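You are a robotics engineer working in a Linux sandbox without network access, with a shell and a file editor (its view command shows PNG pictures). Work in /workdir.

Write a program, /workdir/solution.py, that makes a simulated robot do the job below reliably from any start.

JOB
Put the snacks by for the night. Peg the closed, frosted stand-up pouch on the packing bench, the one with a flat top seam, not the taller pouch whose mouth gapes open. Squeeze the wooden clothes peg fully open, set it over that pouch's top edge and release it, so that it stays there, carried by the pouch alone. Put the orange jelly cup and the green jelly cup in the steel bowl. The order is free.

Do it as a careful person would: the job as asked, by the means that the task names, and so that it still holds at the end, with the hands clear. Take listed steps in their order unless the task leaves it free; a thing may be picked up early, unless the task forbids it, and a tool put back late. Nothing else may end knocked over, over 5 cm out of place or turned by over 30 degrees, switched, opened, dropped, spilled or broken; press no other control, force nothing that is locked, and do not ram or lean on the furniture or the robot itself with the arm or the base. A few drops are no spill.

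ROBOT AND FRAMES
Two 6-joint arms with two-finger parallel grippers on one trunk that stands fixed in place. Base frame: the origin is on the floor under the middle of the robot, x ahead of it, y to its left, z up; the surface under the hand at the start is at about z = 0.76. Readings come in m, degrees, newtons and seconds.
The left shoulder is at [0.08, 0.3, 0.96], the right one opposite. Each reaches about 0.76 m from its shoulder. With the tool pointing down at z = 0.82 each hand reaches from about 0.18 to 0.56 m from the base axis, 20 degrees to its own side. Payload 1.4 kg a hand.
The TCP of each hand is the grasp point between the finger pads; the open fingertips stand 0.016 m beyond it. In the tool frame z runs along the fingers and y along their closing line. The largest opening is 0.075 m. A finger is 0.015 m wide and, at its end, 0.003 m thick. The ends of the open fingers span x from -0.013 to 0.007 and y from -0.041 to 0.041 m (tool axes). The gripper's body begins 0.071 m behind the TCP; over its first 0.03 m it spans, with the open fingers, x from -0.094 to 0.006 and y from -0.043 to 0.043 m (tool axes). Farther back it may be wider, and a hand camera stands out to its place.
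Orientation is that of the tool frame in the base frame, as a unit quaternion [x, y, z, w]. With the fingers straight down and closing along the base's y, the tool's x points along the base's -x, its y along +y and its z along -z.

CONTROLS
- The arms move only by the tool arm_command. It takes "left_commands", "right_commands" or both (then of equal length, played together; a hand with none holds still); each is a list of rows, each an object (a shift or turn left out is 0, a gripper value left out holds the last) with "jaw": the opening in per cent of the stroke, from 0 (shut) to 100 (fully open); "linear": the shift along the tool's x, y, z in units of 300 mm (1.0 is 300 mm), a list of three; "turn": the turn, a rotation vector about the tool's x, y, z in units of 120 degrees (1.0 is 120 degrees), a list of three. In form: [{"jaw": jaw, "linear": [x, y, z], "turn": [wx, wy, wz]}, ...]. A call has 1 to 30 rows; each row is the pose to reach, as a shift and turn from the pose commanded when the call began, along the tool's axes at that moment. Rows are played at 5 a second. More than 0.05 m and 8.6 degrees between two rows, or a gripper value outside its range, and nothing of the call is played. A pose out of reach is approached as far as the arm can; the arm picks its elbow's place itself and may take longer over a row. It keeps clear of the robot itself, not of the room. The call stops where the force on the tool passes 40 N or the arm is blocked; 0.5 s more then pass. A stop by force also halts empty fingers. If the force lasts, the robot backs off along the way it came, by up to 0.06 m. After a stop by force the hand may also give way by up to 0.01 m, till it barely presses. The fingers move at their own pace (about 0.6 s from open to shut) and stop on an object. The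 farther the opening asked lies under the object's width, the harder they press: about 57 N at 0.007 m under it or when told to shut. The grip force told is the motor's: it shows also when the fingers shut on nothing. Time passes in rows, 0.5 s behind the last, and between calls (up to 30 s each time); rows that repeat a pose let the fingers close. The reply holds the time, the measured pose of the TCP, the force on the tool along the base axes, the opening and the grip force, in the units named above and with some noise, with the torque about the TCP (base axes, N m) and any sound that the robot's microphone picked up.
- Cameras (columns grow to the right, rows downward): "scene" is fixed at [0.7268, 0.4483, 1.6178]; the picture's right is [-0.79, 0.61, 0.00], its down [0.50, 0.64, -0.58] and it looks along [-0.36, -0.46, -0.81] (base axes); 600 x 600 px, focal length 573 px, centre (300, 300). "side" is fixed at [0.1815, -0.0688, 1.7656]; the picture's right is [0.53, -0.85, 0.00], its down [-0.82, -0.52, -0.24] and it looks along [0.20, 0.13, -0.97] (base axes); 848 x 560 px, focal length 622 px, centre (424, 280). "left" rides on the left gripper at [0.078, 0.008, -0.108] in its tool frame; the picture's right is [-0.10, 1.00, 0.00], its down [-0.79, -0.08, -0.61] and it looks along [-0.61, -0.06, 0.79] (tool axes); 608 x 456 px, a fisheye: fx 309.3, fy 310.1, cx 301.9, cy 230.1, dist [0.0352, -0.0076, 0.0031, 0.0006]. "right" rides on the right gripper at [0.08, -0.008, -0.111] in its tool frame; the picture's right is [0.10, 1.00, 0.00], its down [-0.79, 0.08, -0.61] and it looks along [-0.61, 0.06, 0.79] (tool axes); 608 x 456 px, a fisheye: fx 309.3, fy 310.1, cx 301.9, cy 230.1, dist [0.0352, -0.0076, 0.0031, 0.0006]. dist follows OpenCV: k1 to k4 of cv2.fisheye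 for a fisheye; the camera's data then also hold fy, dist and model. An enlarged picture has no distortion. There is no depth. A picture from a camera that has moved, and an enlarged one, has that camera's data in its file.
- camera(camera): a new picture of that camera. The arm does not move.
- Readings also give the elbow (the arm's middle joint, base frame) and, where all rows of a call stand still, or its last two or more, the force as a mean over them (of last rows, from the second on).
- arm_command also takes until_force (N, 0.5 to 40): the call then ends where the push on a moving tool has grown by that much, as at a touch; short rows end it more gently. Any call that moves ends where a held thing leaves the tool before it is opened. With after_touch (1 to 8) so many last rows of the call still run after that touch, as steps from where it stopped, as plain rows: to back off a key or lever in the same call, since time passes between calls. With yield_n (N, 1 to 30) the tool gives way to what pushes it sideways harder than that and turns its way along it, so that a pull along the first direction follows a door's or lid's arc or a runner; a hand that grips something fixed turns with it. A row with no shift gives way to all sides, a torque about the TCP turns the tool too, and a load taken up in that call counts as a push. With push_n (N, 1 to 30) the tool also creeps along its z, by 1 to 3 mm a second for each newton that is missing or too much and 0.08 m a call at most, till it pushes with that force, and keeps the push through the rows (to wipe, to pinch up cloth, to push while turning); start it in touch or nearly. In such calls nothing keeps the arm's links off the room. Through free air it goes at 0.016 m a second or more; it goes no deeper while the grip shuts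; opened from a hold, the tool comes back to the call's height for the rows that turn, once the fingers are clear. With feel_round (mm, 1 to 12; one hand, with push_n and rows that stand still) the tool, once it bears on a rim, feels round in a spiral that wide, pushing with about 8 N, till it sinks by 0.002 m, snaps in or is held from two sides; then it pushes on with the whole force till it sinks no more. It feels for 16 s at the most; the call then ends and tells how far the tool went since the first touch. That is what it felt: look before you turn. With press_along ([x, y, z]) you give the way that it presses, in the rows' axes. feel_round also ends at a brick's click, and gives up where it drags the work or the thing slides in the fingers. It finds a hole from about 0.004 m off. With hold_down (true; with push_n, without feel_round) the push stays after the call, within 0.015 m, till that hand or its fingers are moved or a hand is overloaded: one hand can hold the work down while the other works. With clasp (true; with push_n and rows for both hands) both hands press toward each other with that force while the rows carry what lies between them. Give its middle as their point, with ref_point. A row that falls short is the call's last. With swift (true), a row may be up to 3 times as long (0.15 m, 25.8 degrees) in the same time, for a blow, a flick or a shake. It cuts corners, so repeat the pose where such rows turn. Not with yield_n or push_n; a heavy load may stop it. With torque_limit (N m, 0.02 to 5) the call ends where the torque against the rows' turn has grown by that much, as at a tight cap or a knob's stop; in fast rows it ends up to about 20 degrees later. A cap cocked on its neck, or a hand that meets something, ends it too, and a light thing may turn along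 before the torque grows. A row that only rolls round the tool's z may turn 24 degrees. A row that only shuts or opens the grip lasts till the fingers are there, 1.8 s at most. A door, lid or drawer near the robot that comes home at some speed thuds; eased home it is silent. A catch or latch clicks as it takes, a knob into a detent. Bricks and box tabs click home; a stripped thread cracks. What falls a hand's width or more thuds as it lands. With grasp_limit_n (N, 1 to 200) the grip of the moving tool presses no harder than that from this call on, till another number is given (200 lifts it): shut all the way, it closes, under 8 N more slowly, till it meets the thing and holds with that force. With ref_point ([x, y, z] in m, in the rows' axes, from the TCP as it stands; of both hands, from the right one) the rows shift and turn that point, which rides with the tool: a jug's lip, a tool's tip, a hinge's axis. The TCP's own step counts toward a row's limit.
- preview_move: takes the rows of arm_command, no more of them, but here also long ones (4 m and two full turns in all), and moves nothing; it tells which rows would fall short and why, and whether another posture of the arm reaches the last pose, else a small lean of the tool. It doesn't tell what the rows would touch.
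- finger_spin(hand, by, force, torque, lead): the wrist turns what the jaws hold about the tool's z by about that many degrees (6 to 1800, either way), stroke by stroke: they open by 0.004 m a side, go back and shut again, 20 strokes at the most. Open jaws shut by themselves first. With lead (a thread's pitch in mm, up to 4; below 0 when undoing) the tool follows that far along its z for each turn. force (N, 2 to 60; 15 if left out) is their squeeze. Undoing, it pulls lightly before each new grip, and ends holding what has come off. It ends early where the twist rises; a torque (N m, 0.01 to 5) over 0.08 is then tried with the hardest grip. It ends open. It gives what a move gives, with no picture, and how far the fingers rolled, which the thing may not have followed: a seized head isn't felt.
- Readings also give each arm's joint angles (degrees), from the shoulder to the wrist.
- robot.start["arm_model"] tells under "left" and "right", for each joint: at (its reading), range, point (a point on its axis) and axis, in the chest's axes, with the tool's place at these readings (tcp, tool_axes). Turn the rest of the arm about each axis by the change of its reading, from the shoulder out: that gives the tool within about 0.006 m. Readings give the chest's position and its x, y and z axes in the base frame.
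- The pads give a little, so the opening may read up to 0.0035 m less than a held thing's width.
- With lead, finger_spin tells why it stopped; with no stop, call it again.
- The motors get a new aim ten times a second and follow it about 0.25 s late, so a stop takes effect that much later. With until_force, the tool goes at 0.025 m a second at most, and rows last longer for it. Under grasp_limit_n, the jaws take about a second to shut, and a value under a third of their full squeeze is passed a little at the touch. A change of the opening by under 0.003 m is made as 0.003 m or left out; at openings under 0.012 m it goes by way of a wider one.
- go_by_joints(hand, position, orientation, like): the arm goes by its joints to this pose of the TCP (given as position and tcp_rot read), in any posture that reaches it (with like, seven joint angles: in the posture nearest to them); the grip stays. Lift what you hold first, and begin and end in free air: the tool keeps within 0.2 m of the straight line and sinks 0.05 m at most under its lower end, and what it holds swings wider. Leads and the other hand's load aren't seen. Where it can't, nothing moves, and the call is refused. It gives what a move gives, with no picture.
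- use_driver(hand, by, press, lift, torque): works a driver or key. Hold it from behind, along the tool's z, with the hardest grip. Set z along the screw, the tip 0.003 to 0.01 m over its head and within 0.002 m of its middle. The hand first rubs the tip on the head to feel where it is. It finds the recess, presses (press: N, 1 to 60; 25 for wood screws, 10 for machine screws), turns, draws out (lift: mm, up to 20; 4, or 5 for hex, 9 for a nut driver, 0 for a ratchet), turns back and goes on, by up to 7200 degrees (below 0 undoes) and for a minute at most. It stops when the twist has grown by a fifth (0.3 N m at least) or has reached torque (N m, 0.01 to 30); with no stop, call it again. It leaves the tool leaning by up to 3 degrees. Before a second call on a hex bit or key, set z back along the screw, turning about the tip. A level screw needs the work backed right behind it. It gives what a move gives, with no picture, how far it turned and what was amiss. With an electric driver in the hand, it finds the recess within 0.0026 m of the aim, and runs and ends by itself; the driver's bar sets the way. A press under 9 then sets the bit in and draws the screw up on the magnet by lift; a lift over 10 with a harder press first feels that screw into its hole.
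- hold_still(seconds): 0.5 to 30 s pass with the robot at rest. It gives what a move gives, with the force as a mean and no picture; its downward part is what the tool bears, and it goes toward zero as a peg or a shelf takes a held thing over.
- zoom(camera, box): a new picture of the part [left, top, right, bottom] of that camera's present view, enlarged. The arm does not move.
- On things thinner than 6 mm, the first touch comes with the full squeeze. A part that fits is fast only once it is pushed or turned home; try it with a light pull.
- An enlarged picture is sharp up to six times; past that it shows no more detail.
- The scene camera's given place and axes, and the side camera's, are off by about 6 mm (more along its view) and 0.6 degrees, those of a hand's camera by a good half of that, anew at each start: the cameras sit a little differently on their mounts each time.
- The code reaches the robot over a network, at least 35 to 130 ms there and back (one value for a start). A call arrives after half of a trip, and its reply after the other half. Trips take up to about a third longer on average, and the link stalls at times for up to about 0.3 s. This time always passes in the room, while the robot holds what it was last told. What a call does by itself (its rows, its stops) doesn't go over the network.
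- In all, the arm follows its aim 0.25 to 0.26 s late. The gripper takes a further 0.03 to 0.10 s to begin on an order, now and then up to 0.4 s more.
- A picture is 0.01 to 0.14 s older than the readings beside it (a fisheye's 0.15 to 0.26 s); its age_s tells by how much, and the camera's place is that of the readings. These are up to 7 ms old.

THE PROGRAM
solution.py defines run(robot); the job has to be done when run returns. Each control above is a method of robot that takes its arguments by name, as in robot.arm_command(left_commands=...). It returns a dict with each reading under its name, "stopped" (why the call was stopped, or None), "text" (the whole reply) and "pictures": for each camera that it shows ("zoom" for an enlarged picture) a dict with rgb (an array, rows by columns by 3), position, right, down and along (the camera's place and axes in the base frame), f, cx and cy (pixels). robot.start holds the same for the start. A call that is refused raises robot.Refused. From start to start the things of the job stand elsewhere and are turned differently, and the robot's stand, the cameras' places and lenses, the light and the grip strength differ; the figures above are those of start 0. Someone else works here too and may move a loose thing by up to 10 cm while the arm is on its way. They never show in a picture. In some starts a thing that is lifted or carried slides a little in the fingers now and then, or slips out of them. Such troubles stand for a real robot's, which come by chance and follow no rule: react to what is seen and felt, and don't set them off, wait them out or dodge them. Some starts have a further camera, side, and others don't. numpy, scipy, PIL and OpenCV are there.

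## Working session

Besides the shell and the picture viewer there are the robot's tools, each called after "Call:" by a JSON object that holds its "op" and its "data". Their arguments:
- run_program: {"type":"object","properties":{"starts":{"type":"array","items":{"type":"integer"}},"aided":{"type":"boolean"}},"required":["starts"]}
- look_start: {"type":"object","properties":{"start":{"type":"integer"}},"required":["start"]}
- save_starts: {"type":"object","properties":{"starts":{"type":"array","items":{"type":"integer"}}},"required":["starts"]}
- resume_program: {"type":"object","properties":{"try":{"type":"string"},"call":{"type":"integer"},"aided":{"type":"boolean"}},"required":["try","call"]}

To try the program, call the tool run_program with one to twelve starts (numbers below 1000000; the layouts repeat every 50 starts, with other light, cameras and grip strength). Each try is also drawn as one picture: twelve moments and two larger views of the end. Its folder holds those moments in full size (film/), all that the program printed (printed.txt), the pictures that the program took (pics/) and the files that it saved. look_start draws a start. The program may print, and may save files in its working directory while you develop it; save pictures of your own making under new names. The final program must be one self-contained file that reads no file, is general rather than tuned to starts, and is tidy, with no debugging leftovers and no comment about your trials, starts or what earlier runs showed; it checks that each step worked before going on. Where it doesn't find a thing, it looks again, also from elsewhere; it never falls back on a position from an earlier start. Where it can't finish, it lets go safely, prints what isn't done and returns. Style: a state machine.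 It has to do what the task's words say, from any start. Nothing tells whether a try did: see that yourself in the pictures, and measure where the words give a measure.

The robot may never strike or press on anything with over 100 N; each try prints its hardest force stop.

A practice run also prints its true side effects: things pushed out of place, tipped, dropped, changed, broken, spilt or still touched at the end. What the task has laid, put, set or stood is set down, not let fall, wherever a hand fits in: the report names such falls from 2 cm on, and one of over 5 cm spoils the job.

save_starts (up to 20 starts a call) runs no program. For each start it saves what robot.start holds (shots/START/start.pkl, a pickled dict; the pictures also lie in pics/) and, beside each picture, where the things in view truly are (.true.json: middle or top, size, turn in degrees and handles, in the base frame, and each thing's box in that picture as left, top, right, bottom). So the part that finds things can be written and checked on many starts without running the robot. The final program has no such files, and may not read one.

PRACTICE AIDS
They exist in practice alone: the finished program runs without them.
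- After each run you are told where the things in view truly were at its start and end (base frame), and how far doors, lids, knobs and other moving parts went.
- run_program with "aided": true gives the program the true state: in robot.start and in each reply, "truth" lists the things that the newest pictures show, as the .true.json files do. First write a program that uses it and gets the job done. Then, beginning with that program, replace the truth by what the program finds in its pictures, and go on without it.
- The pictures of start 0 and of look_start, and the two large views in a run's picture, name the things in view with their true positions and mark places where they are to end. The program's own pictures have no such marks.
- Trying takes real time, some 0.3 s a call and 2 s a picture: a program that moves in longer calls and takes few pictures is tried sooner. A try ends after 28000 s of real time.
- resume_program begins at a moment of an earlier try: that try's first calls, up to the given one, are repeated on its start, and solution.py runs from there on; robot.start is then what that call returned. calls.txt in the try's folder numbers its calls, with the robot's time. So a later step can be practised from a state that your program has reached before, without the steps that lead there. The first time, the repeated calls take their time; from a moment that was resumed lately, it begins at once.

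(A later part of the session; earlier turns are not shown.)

View /workdir/runs/129_start41/film.png

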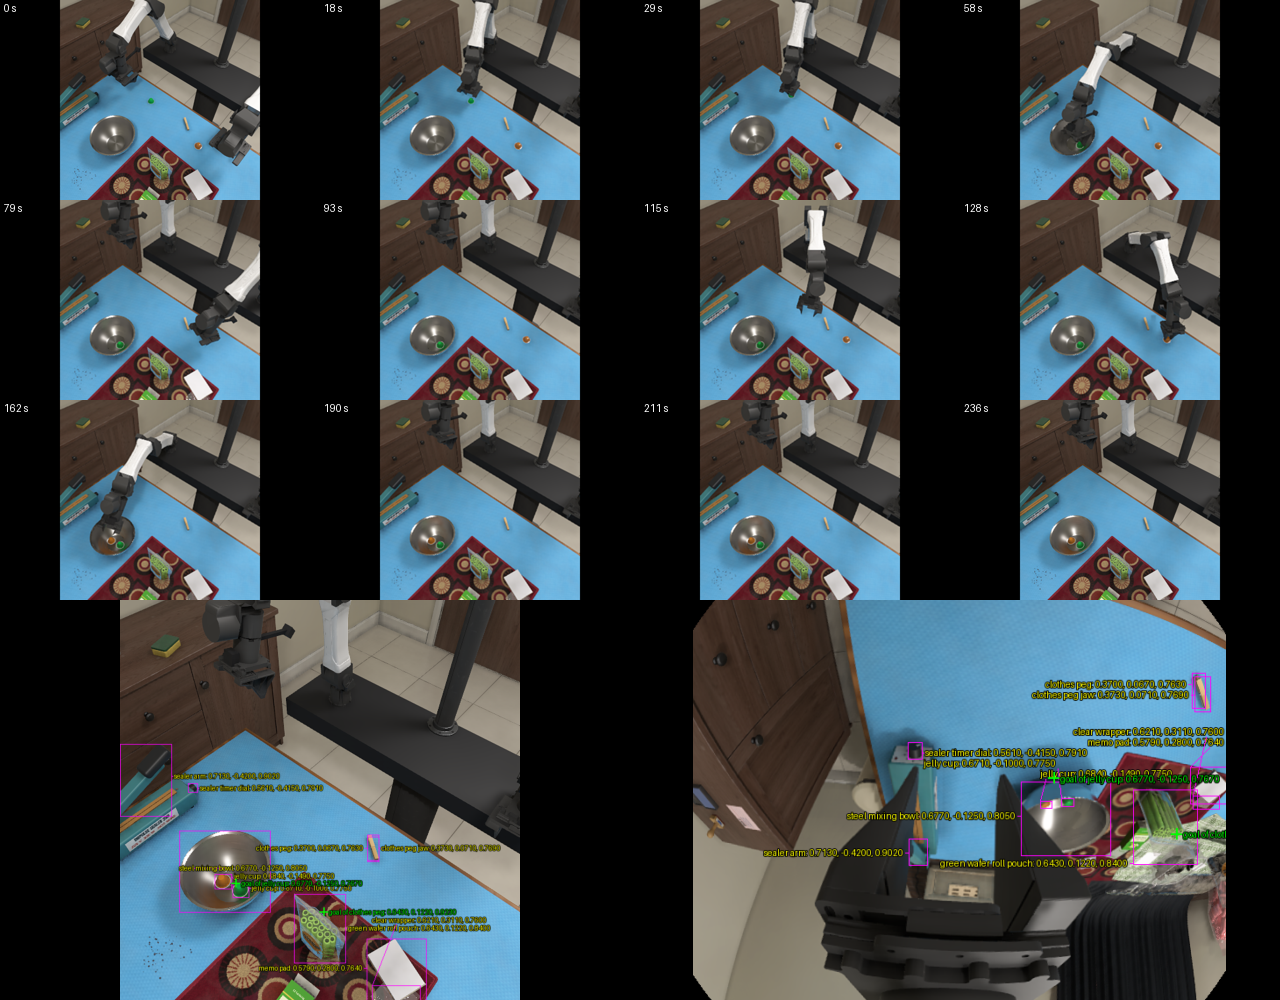

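View /workdir/runs/129_start46/film.png

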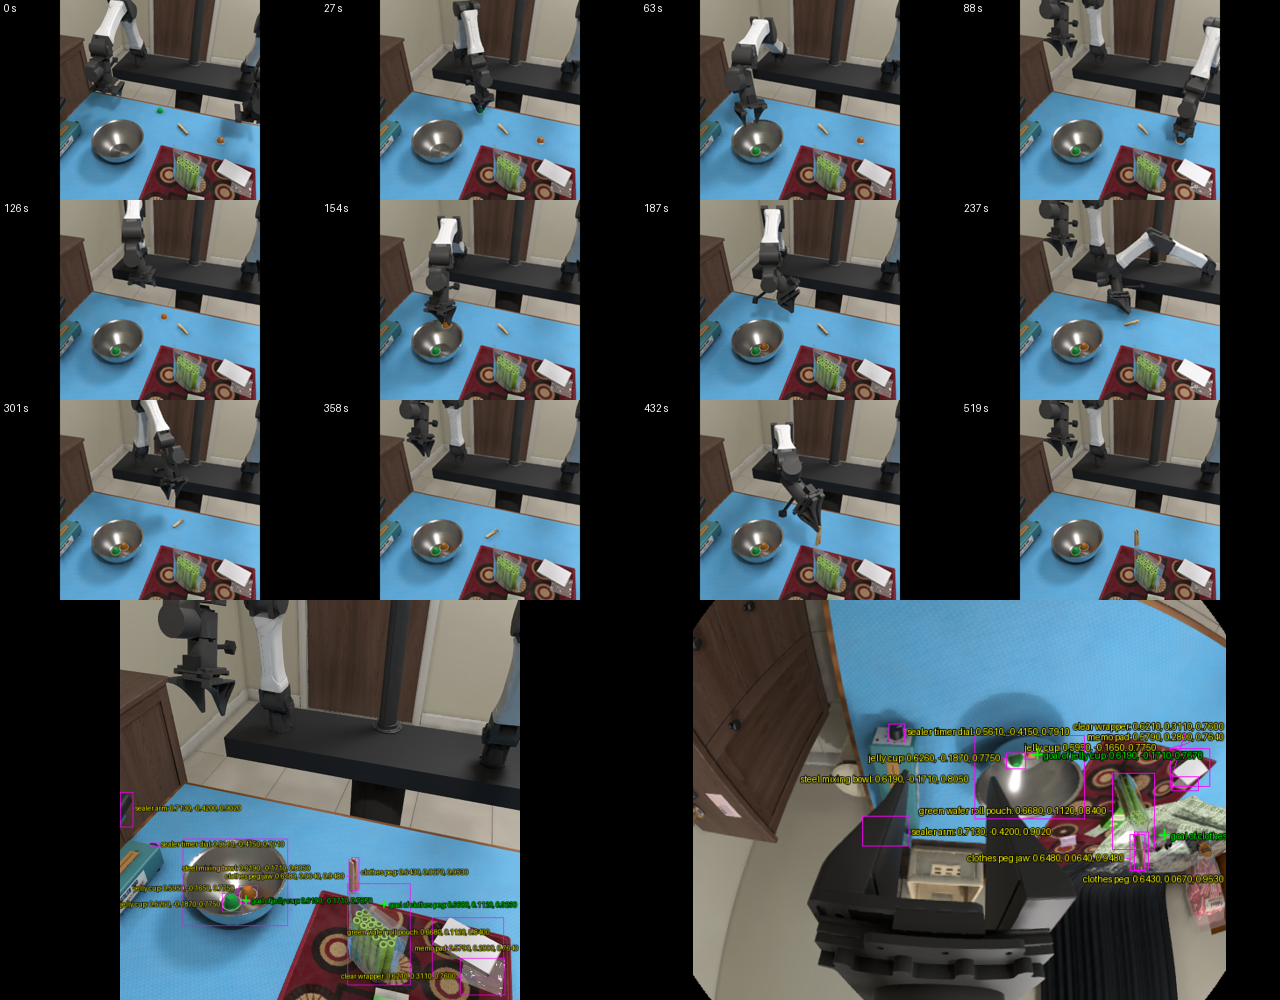

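```bash
cd /workdir; cat src/d_plan.py; sed -n 1,150p src/e_job.py
```

```text
# ------------------------------------------------------------------ planning

BOXES = {  # boxes that cover each thing: frame and half size
    'peg': [(shift(), PEG_HALF)],
    'perch': [(shift(), PEG_HALF + 0.005)],  # where the peg may still sit on the pouch
    'pouch': [(SEAM @ shift(z=-0.08), (0.076, 0.013, 0.08)), (SEAM @ shift(z=-0.098), (0.074, 0.034, 0.062))],
    'sealer': [(shift(), SEALER_HALF + 0.015), (SEALER_LEVER, (0.18, 0.04, 0.035))],
    **dict.fromkeys(CUPS, [(shift(z=0.011), (0.018, 0.018, 0.012))]),
}
SHELF = shift(0.02, 0, 0.8), (0.11, 0.4, 0.16)  # carries the arms
OPENING = {'peg': 0.028, **dict.fromkeys(CUPS, 0.052)}
RELEASE = {'peg': 0.021, **dict.fromkeys(CUPS, 0.044)}
SLANT = 60  # between the fingers and the peg that they have pinched on the bench
TIPPED = 56  # the peg, rolled that far onto an edge, falls on its side
TAIL_GRIP = shift(0.0155, 0, 0.025) @ turn(Y, SLANT - 90) @ turn(X, -90)  # its pose in that hand
BITE = 0.0028  # how far the peg's mouth goes over the seam, whose very edge is its stiffest part
BITES = (0.0015, 0.0042)  # the least and the most


def between_pads(grip):
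    """The nearest pose in the tool frame in which two of the peg's faces lie flat on the pads."""
    across = abs(grip[Y, :3]).argmax()
    grip = grip @ turn(X, 180 * (grip[Y, across] < 0))
    turned = Rotation.from_rotvec(np.cross(grip[:3, across], [0, 1, 0])).as_matrix()
    return pose(at(grip) * [1, 0, 1], turned @ grip[:3, :3])


def on_its_side(peg):
    """Whether the peg lies so that a hand can pinch its tails from above."""
    return abs(peg[Z, Y]) > 0.7


def lookout(seat):
    """The same pose of the peg's mouth near the seam's end, from where the hand's camera sees all of the rolls."""
    along = at(seat)[..., X]
    return shift(np.copysign(0.045, along) - along) @ seat


def box_distance(frame, half, points):
    beyond = abs(carry(inverse(frame), points)) - half
    return norm(np.maximum(beyond, 0), axis=-1) + np.minimum(beyond.max(-1), 0)


def ball_distance(points, middles, radii):
    squares = (points ** 2).sum(-1)[..., None] - 2 * points @ middles.T + (middles ** 2).sum(-1)
    return (np.sqrt(np.maximum(squares, 0)) - radii).min(-1)


def distance_to(name, frame, points):
    """The distance from points to a thing that has a given pose."""
    if name != 'bowl':
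        return np.min([box_distance(frame @ part, half, points) for part, half in BOXES[name]], 0)
    local = points - at(frame)
    out, up = norm(local[..., :2], axis=-1), local[..., Z]
    wall = abs(np.minimum(BOWL_SPHERE - np.hypot(out, up + 0.003), up + BOWL_DEPTH))
    return np.minimum(np.hypot(out - 0.097, up) - 0.003, np.where(up < 0, wall, 1))


class Held:
    """A thing in a hand, with its pose in the tool frame."""

    def __init__(self, name, grip):
        self.name, self.grip = name, grip
        self.by_tails = (name == 'peg' and abs(grip[Y, Z]) > 0.7 and at(inverse(grip) @ PADS)[X] < -0.008
                         and grip[:3, X] @ TAIL_GRIP[:3, X] > 0.8)
        if name == 'peg':
            middles, radius = grid(np.linspace(-0.03, 0.03, 5), [0], [0]).T, 0.006
        else:
            middles, radius = np.r_[circle(0.015, 0.003, 8), [[0, 0, 0.017]]], 0.005
        self.balls = np.c_[carry(grip, middles), np.full(len(middles), radius)]


class Planner:
    """Knows where the things stand, and picks poses and routes that keep clear of them.

    A merit is zero at best, and -inf where nothing is fit.
    """

    def __init__(self, arms):
        self.arms = arms
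        self.places = {}
        self.old_sights, self.old_grasps = [], []  # what was tried on the thing since it was last lifted
        self.random = np.random.default_rng(0)
        self.map_frame, self.bare = shift(0.5, 0, BENCH), np.zeros((201, 201), np.uint8)

    def other(self, arm):
        return next(other for other in self.arms.values() if other is not arm)

    def forget_tries(self):
        self.old_sights, self.old_grasps = [], []

    def map_bench(self, view):
        self.bare |= view.flatten(view.colour('bench'), self.map_frame, 0.5, 0.005) > 0.5

    def bare_around(self, points):
        """How far the bench is bare around points on it."""
        reach = cv2.distanceTransform(cv2.morphologyEx(self.bare, cv2.MORPH_CLOSE, disc(3)), cv2.DIST_L2, 5)
        cells = (points - at(self.map_frame))[..., 1::-1] / 0.005 + 100
        return 0.005 * map_coordinates(reach, np.moveaxis(cells, -1, 0), order=1)

    def on_sealer(self, view, place):
        """Whether what a camera shows at a place is in fact a part of the sealer."""
        sight = np.linspace(at(place), at(view.frame), 100)
        return 'sealer' in self.places and box_distance(self.places['sealer'], SEALER_HALF, sight).min() < 0

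    def in_bowl(self, name):
        known = name in CUPS and name in self.places and 'bowl' in self.places
        return known and apart(self.places[name], self.places['bowl']) < 0.066

    def room(self, points, skip=()):
        """The distance from points to the nearest thing."""
        gaps = [distance_to(name, frame, points) for name, frame in self.places.items() if name not in skip]
        return np.min([np.ones(points.shape[:-1]), *gaps], 0)

    def gaps(self, arm, joints, width, skip=()):
        """The gap from each of the arm's balls to anything.

        Skipping the bench spares only fingers and load; skipping the other arm counts on its going home.
        """
        middles, radii = arm.balls(joints, width, None if 'load' in skip else arm.held)
        gaps = np.minimum(self.room(middles, skip),
                          middles[..., Z] - BENCH + 0.025 * ('bench' in skip) * (radii < 0.018))
        gaps[..., :-9] = np.minimum(gaps[..., :-9], box_distance(*SHELF, middles[..., :-9, :]))
        other = self.other(arm)
        others = other.balls(HOME if 'arm' in skip else other.joints, other.width, other.held)
        return np.minimum(gaps, ball_distance(middles, *others) - 0.015) - radii

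    def clearance(self, *conditions):
        return self.gaps(*conditions).min(-1)

    def rate(self, arm, ways, width, skip=(), need=0.006, want=0.03):
        """The merits of ways (candidate, step, pose), by the arm's slack and clearance."""
        joints, slack = arm.solve(ways)
        gaps = self.gaps(arm, joints, width, skip).min(1, initial=1)
        slack, gap, limbs = slack.min(1), gaps.min(1, initial=1), gaps[:, -9:].min(1, initial=1)
        merit = 400 * np.minimum(gap, 0) + sum(weight * np.minimum(share - 1, 0) for weight, share
                                               in ((2, gap / want), (3, limbs / 0.04), (1.5, slack / 18)))
        return np.where((gap > need) & (slack > 3), merit, -np.inf)

    def best(self, arm, ways, cost, options, *conditions):
        """The best merit among ways that have a cost, and the option that belongs to it."""
        fit = np.flatnonzero(arm.solve(ways)[1].min(1, initial=99) > 3)
        fit, found = fit[np.argsort(cost[fit])], (-np.inf, None)
        for some in np.array_split(fit, len(fit) // 100 + 1):
            if not len(some) or -cost[some[0]] < found[0]:
                break
            merit = self.rate(arm, ways[some], *conditions) - cost[some]
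            if merit.max() > found[0]:
                found = merit.max(), options[some[merit.argmax()]]
        return found

    def route(self, arm, goal):
        """The shortest of a few chains of joint positions to the goal that soon gains a good clearance."""
        start = arm.joints
        ends = np.array([start, goal])[:, None]
        end_gaps, end_balls = self.gaps(arm, ends, arm.width), arm.balls(ends, arm.width, arm.held)[0]
        lifts = np.array([(0, -a, -b, 0, 0, 0) for a, b in ((0, 0), (8, 0), (8, 8), (20, 0), (15, 15), (32, 10))])
        chains = [[start, start + a, *middle, goal + b, goal] for middle in ([], [HOME]) for a in lifts for b in lifts]
        chains.sort(key=lambda chain: norm(np.diff(chain, axis=0) * [1, 1, 1, 0.5, 0.5, 0.3], axis=1).sum())
        swerves = self.random.uniform(-1, 1, (200, 2, 6)) * [15, 12, 12, 20, 15, 15] + [0, -12, -5, 0, 0, 0]
        detours = [[start, start + a, *middle, goal + b, goal] for a, b in swerves for middle in ([], [HOME])]
        most, best = -np.inf, None
        for chain in chains + detours:
            path = through(chain, 15)
            gaps = self.gaps(arm, path, arm.width)
            gone = norm(arm.balls(path, arm.width, arm.held)[0] - end_balls, axis=-1)
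            spare = (gaps - np.minimum((end_gaps + 0.25 * gone).min(0), 0.04)).min() + 0.004
            clear = (gaps > np.minimum(end_gaps.min(0) - 0.004, 0.012)).all()
            if clear and spare > most and arm.solve(arm.frames(path)[-1])[1].min() > 0:
                most, best = spare, chain[1:]
            if most > 0 or best is not None and chain is chains[-1]:
                break
        if best is None:
            raise Setback(f'no clear way for the {arm.name} arm')
        return best

    def vantage(self, arm, point, cost, distances=(0.26, 0.32), skip=()):
        """A pose well clear of everything from which the hand's camera sees a point."""
        yaw, tilt, roll, aim, away = grid(range(-135, 136, 15), range(0, 61, 10), range(-90, 91, 30),
                                          (8, 20), distances)
        sights = pose(point) @ turn(Z, yaw) @ FINGERS_DOWN @ turn(Y, -tilt) @ turn(Z, roll)
        tools = sights @ shift(z=-away) @ turn(Y, aim) @ pose(-CAMERA)
        rays = carry(sights, grid([0], [0], -np.linspace(0.02, 0.25, 12)).T)
        blocked = np.interp(self.room(rays, skip).min(1), (0.005, 0.02, 0.03), (9, 3, 0))
        cost = cost(-sights[:, :3, Z]) + blocked + norm(arm.solve(tools)[0] - arm.joints, axis=1) / 200
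        return self.best(arm, tools[:, None], cost, tools, arm.width, (), 0.035, 0.07)

    def grasp(self, arm, name, place, by_tails=False, facing=0):
        """The tool's pose on a cup, on the upper half of the peg or, if that lies on its side, on its tails."""
        foot, rest = footprint(name, place)
        if by_tails:
            yaw, tilt, roll = grid([180], (SLANT - 90, SLANT - 85), (-7, 0, 7))
            foot, height, cost = foot @ PINCH, 0.003, (tilt + 90 - SLANT) / 3 + abs(roll) / 5
        elif name == 'peg':
            usual, height = (0.02, 0.0025) if on_its_side(place) else (0.008, 0.007)
            skew, tilt, roll, along = grid((0, -20, 20), np.r_[-20:30:5, 30:61:10], (0, -7, 7, -14, 14, -28, 28),
                                           (usual, 0.027, -0.014, -0.027))
            cost = (tilt / 15 - 0.6) ** 2 + abs(roll) / 10 + abs(skew) / 6 + 3 * (along != usual) + (along < 0)
            foot, yaw, height = foot @ shift(along), facing + skew, np.maximum(height - abs(roll) / 7000, 0.0025)
        else:
            lying = abs(rest[Z, Z]) < 0.9
            yaw, tilt, roll = grid(range(0, 360, 180 if lying else 10), range(-20, 41, 10), [0])
            cost, height = abs(tilt - 20) / 60 + 3 * lying * (yaw == 0), 0.005  # from there its lid hides the jelly
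        axes = turn(Z, yaw) @ FINGERS_DOWN @ turn(X, roll) @ turn(Y, -tilt)
        corners = [(x, y, z) for x, z in ((0.006, 0), (-0.005, 0), (-0.024, -0.02)) for y in (-0.008, 0.008)]
        tips = shift(z=height - carry(axes, corners)[..., Z].min(1)) @ axes @ shift(z=-0.016)
        pads = at(tips @ PADS) * [1, 1, 0]
        tools = foot @ pose(-pads) @ tips
        ways = tools[:, None] @ shift(z=-np.array([0, 0.025, 0.05]))
        stretch = np.maximum(apart(foot, arm.frames(HOME)[0]) - 0.47, 0)
        cost = cost + abs(arm.solve(tools)[0][:, 5]) / 300 + stretch / 0.07
        for old in self.old_grasps:
            cost += np.exp(-(norm(at((tools - old) @ shift(z=-0.1)), axis=1) / 0.02) ** 2)
        return self.best(arm, ways, cost, tools, OPENING[name], (name, 'bench', 'arm', 'load'), -0.008)

    def into_bowl(self, arm, grip):
        """The tool's pose for letting go of a cup low inside the bowl, and the way out from there.

        Searches with the hand above the rim and, for a far bowl, with the hand slanting in under it.
        """
        skip, founds = ('bench', 'load', 'arm', *CUPS), []
        for middle, half in np.array([[(-0.02, 0, 0, 38, 0, 0), (0.025, 0.04, 25, 27, 60, 1)],
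                                      [(0.015, 0, 0, 58, 0, 0), (0.015, 0.04, 8, 7, 45, 0.7)]]):
            found = -np.inf, None
            for spread, count in ((1, 6000), (0.3, 3000), (0.3, 3000), (0.1, 1500)):
                draws = middle + spread * half * self.random.uniform(-1, 1, (count, 6))
                ways, cost = self.bowl_ways(arm, grip, *draws.T)
                merit, k = self.best(arm, ways, cost, range(count), RELEASE[arm.held.name], skip, -0.02, 0.015)
                if merit > found[0]:
                    found, middle = (merit, ways[k]), draws[k]
            founds.append(found)
        return max(founds, key=first)

    def bowl_ways(self, arm, grip, out, aside, yaw, tilt, roll, spare):
        """Ways out of the bowl for a cup held just above its wall, and their costs."""
        bowl = self.places['bowl']
        outward = at(bowl) - at(arm.frames(HOME)[0])
        facing = pose(at(bowl)) @ turn(Z, np.degrees(np.arctan2(outward[Y], outward[X])))
        cups = turn(Z, yaw) @ FINGERS_DOWN @ turn(Y, -tilt) @ turn(Z, roll) @ grip
        cups = shift(out, aside) @ pose(-carry(cups, [(0, 0, 0.008)])[:, 0]) @ cups
        points = carry(cups, np.concatenate([piece[::3] for piece in CUP]))
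        wall = -0.003 - np.sqrt(np.maximum(BOWL_SPHERE ** 2 - (points[..., :2] ** 2).sum(-1), 0))
        fall = 0.07 * spare ** 4
        height = (np.maximum(wall, -BOWL_DEPTH) - points[..., Z]).max(1) + 0.005 + fall
        cups = facing @ shift(z=height) @ cups
        ups, backs = np.array([(0, 0.02, 0.05, 0.09), (0, 0, 0.01, 0.025)])
        ways = shift(z=ups) @ (cups @ inverse(grip))[:, None] @ shift(z=-backs)
        others = [self.places[name] for name in CUPS if self.in_bowl(name)]
        if others:
            crowding = np.maximum(0.046 - apart(cups, others[0]), 0) / 0.007
        else:
            crowding = np.maximum(0.5 - abs(aside) / 0.04, 0)
        fingers = carry(ways[:, 0], finger_balls(RELEASE[arm.held.name])[:, :3]) - at(bowl)
        astride = ((fingers[..., Z] < 0) & (norm(fingers, axis=-1) > BOWL_SPHERE)).any(1)
        cost = (height + BOWL_DEPTH) / 0.012 + fall / 0.04 + (1 - cups[:, Z, Z]) + crowding
        return ways, cost + 100 * (astride | (np.hypot(out, aside) > 0.06))

    def onto_bench(self, arm, name, grip, usefulness, on_edge=False):
        """The tool's pose for setting a thing on bare bench, where it is of the most use.

        A peg that is set on an edge tips over onto its side.
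        """
        x, y, yaw, tilt = self.random.uniform((0.28, -0.3, -180, -25), (0.52, 0.3, 180, 60), (30000, 4)).T
        if on_edge:
            loads = turn(Z, yaw) @ turn(X, self.random.choice((-TIPPED, TIPPED), len(x)) + 180 * (grip[Z, Z] > 0))
        else:
            loads = turn(Z, yaw) @ FINGERS_DOWN @ turn(Y, -tilt) @ pose(-at(grip)) @ grip
        shape = np.concatenate(peg_slats() if name == 'peg' else [piece[::3] for piece in CUP])
        height = -carry(loads, shape)[..., Z].min(1)
        loads = shift(x, y, BENCH + height) @ loads
        free = np.minimum(self.bare_around(at(loads)), self.room(at(loads), (name,)) - 0.01)
        cost = np.hypot(x - 0.38, y) / 0.3 + height / 0.004 - np.minimum(free, 0.08) / 0.03
        some = np.flatnonzero(free > 0.04)
        some = some[arm.solve(loads[some] @ inverse(grip))[1] > 3]
        some = some[np.argsort(cost[some])[:1500]]
        ways = shift(z=np.array([0, 0.05])) @ (loads[some] @ inverse(grip))[:, None]
        merit = self.rate(arm, ways, RELEASE[name], (name, 'bench', 'arm'), 0.002) - cost[some]
        rated = [(merit[k] + max(usefulness(loads[some[k]]), -20), ways[k, 0]) for k in np.argsort(-merit)[:600:6]]
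        return max(rated, key=first, default=(-np.inf, None))

    def onto_pouch(self, arm, grip):
        """The pose of the peg's mouth in the seam's frame: as near the middle as leaves enough rolls in view."""
        flip, along, skew, tip, lean = grid((0, 180), np.linspace(0.015, 0.045, 5), (-3, 0, 3),
                                            range(-12, 13, 3), range(-8, 9, 4))
        seats = turn(Z, flip) @ shift(-along) @ turn(Z, 90 + skew) @ turn(Y, 90 + tip) @ turn(Z, lean)
        tools, afar = self.places['pouch'] @ SEAM @ np.array([seats, lookout(seats)]) @ inverse(grip @ MOUTH)
        ways = np.stack([shift(z=-BITE) @ tools, shift(z=0.02) @ tools, shift(z=0.01) @ afar @ shift(z=-0.05)], 1)
        ends = carry(inverse(shift(z=0.005) @ tools) @ self.places['pouch'], ROLL_ENDS) - CAMERA
        unseen = np.mean(ends[..., X] > 0.05 * ends[..., Z], -1)
        cost = (along / 0.025 + 8 * np.maximum(unseen - 0.35, 0) + abs(lean) / 6
                + abs(skew) / 4 + abs(tip) / 10 + (tip / 10) ** 2)
        return self.best(arm, ways, cost, seats, 0.045, ('peg', 'arm', 'load'), 0.002, 0.02)


# ------------------------------------------------------------------ the job

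TASKS = {  # the peg comes last, so that nothing brushes it off
    'green cup': 'the green jelly cup in the bowl',
    'orange cup': 'the orange jelly cup in the bowl',
    'peg': 'the peg on the closed pouch',
}
MOST_STEPS = 100  # states passed for one task
PRECISION = {'peg': 0.0014, **dict.fromkeys(CUPS, 0.002)}
LIKENESS = {'peg': 0.8, **dict.fromkeys(CUPS, 0.6)}  # the share of an outline that has to fit, from close by
GRIP_FORCE = {'peg': 200, **dict.fromkeys(CUPS, 18)}
GRIP_WIDTH = {'peg': (0.003, 0.0145), **dict.fromkeys(CUPS, (0.012, 0.042))}
MOST_FALL, BOWL_GIVE = 0.032, 0.025  # rather than let a cup fall farther, the hand dips a far bowl's rim that much
TAILS_SHUT = 0.012  # the width over the peg's tails with nothing in its mouth
TAILS_OPEN = (0.0052, 0.0093)  # the same when it is fully open: the less, the nearer to its end it is held
TAILS_TAPER = 0.21
SHUT_FORCE, OPEN_FORCE = 3, 28  # too little to open the peg, and enough to keep it open
EASING = (14, 6)  # the forces by which the squeeze is let off
CREEP = (0.0007, 0.0003, 0.0008, 0.5, 1.2, 2.5)  # how far the squeezed peg may move between the fingers
DAB_STEP = 0.0015
JAW, ASIDE = 0.0038, 0.006  # from the middle of the open peg's mouth to a jaw, and to where that lands well
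SPOTS = np.linspace(-0.005, 0.005, 101)
LOOKOUTS = ((0.4, 0.0), (0.4, 0.25), (0.4, -0.25), (0.58, 0.15), (0.58, -0.15))


def need(found, trouble):
    """The option that a planner has found, if it is fit."""
    merit, option = found
    if not np.isfinite(merit):
        raise Setback(trouble)
    return option


def aside(mouth):
    """Where across the seam the mouth has to be for its higher jaw to land on the top edge."""
    return np.copysign(ASIDE, -mouth[Y, X] + 0.03)


class Job:
    """A state machine: each state is a method that returns the next state."""

    def __init__(self, robot):
        self.robot, self.link = robot, Link(robot)
        self.arms = self.link.arms
        self.plan = Planner(self.arms)
        self.places = self.plan.places
        self.todo, self.given_up = list(TASKS), []
        self.steps = self.setbacks = self.searches = 0  # counted for each task
        self.trouble = None
        self.task = self.todo[0]
        self.arm = None  # the arm at work
        self.grip = None  # the pose that the thing is to have in its hand
        self.taker = None  # the arm that will set the peg
        self.pinch = None  # the width over the open peg's tails in that hand
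        self.pouch = None  # the pouch's pose as that hand's camera sees it
        self.seat = None  # the pose that the peg's mouth is to have, in the seam's frame
        self.edge = None  # the height of the top edge as the arm feels it
        self.overrun = None  # how far below that the last dab was aimed
        self.odds = None  # how likely the peg goes over the seam at each of the spots across it
        self.bite, self.depth = BITE, None  # how far it is to go over the seam, and has gone
        self.wood = None  # its tones in the hand's camera
        self.nudged = np.zeros(3)  # how far the places are shifted from where the fixed cameras show them
        self.sightings = 0  # how often these were compared with a hand's camera
        self.rise = 0.0  # how much too high that camera has last shown a thing

    def run(self):
        state = self.prepare
        while state is not None and self.steps < MOST_STEPS + 4:
            self.steps += 1
            try:
                state = state() if self.steps < MOST_STEPS else self.give_up()
            except Askew:
                state = self.approach
            except (Setback, self.robot.Refused) as trouble:
                print(f'{state.__name__}: {trouble}')
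                self.trouble, state = trouble, self.recover
        undone = [TASKS[name] for name in self.given_up + self.todo]
        print('Not done: ' + '; '.join(undone) if undone else 'All done.')

    def next_task(self):
        self.todo.pop(0)
        self.steps = self.setbacks = self.searches = 0
        self.plan.forget_tries()
        return self.choose

    # ---------------------------------------------------------- states

    def prepare(self):
        """Corrects the cameras, notes the sealer and takes the arms out of the view."""
        views = {name: View(picture, self.link.gains[name]) for name, picture in self.robot.start['pictures'].items()}
        sealer = find_sealer(views.values())
        if sealer is not None:
            self.places['sealer'] = sealer
        for arm in self.arms.values():
            self.calibrate(arm)
            arm.follow([HOME])
        bowls = [self.locate('bowl', name, views[name]) for name in self.link.fixed]
        if len(bowls) == 2 and all(bowl is not None for bowl in bowls):
            self.link.offsets[self.link.fixed[1]][:2] = (at(bowls[0]) - at(bowls[1]))[:2]
        self.plan.map_bench(views[self.link.fixed[0]])
        return self.choose

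    def choose(self):
        """Looks over the bench and picks what to do next."""
        if not self.todo:
            return None
        self.task = self.todo[0]
        self.survey()
        for name in ('pouch', 'bowl', self.task):
            if name not in self.places and name not in self.loads() and not self.search(name):
                print(f'The {name} is not to be found.')
                self.searches += 1
                return self.choose if self.searches < 3 else self.give_up
        if self.plan.in_bowl(self.task):
            return self.next_task()
        return self.deliver if self.loads() else self.inspect

    def inspect(self):
        """Looks at the thing from a safe distance; at the peg from its side, to tell tails from mouth."""
        name, place = self.task, self.places[self.task]
        across = footprint(name, place)[0][:3, Y]

        def cost(toward_camera):
            slant = 8 * abs(abs(toward_camera @ across) - 0.72) if name == 'peg' else 1 - toward_camera[:, Z]
            return slant + sum(2 * (toward_camera @ sight > 0.95) for sight in self.plan.old_sights)

        if name == 'peg':
            self.choose_taker()
        options, favourite = [], self.taker if name == 'peg' else self.choose_grasp()[0]
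        for arm in self.arms.values():
            merit, tool = self.plan.vantage(arm, at(place), cost, skip=(name,))
            options.append((merit + 2 * (arm is favourite) - self.glare(arm), (arm, tool)))
        self.arm, tool = need(max(options, key=first), f'no place to look at the {name} from')
        self.travel(self.arm, tool)
        self.survey()
        view = self.link.look(self.arm.name)
        sight = at(view.frame) - at(self.places[name])
        self.plan.old_sights.append(sight / norm(sight))
        place = self.locate(name, self.arm.name, view, at(self.places[name]), 0.12)
        if place is None:
            del self.places[name]
            raise Setback(f'the {name} is not where it was')
        self.anchor(name, place)
        if self.nudged.any():
            self.trim_cameras()
        if name == 'peg':
            self.note(name, orient_peg(self.link.look(self.arm.name, at(place), 0.06), place)[0])
        return self.take

    def take(self):
```

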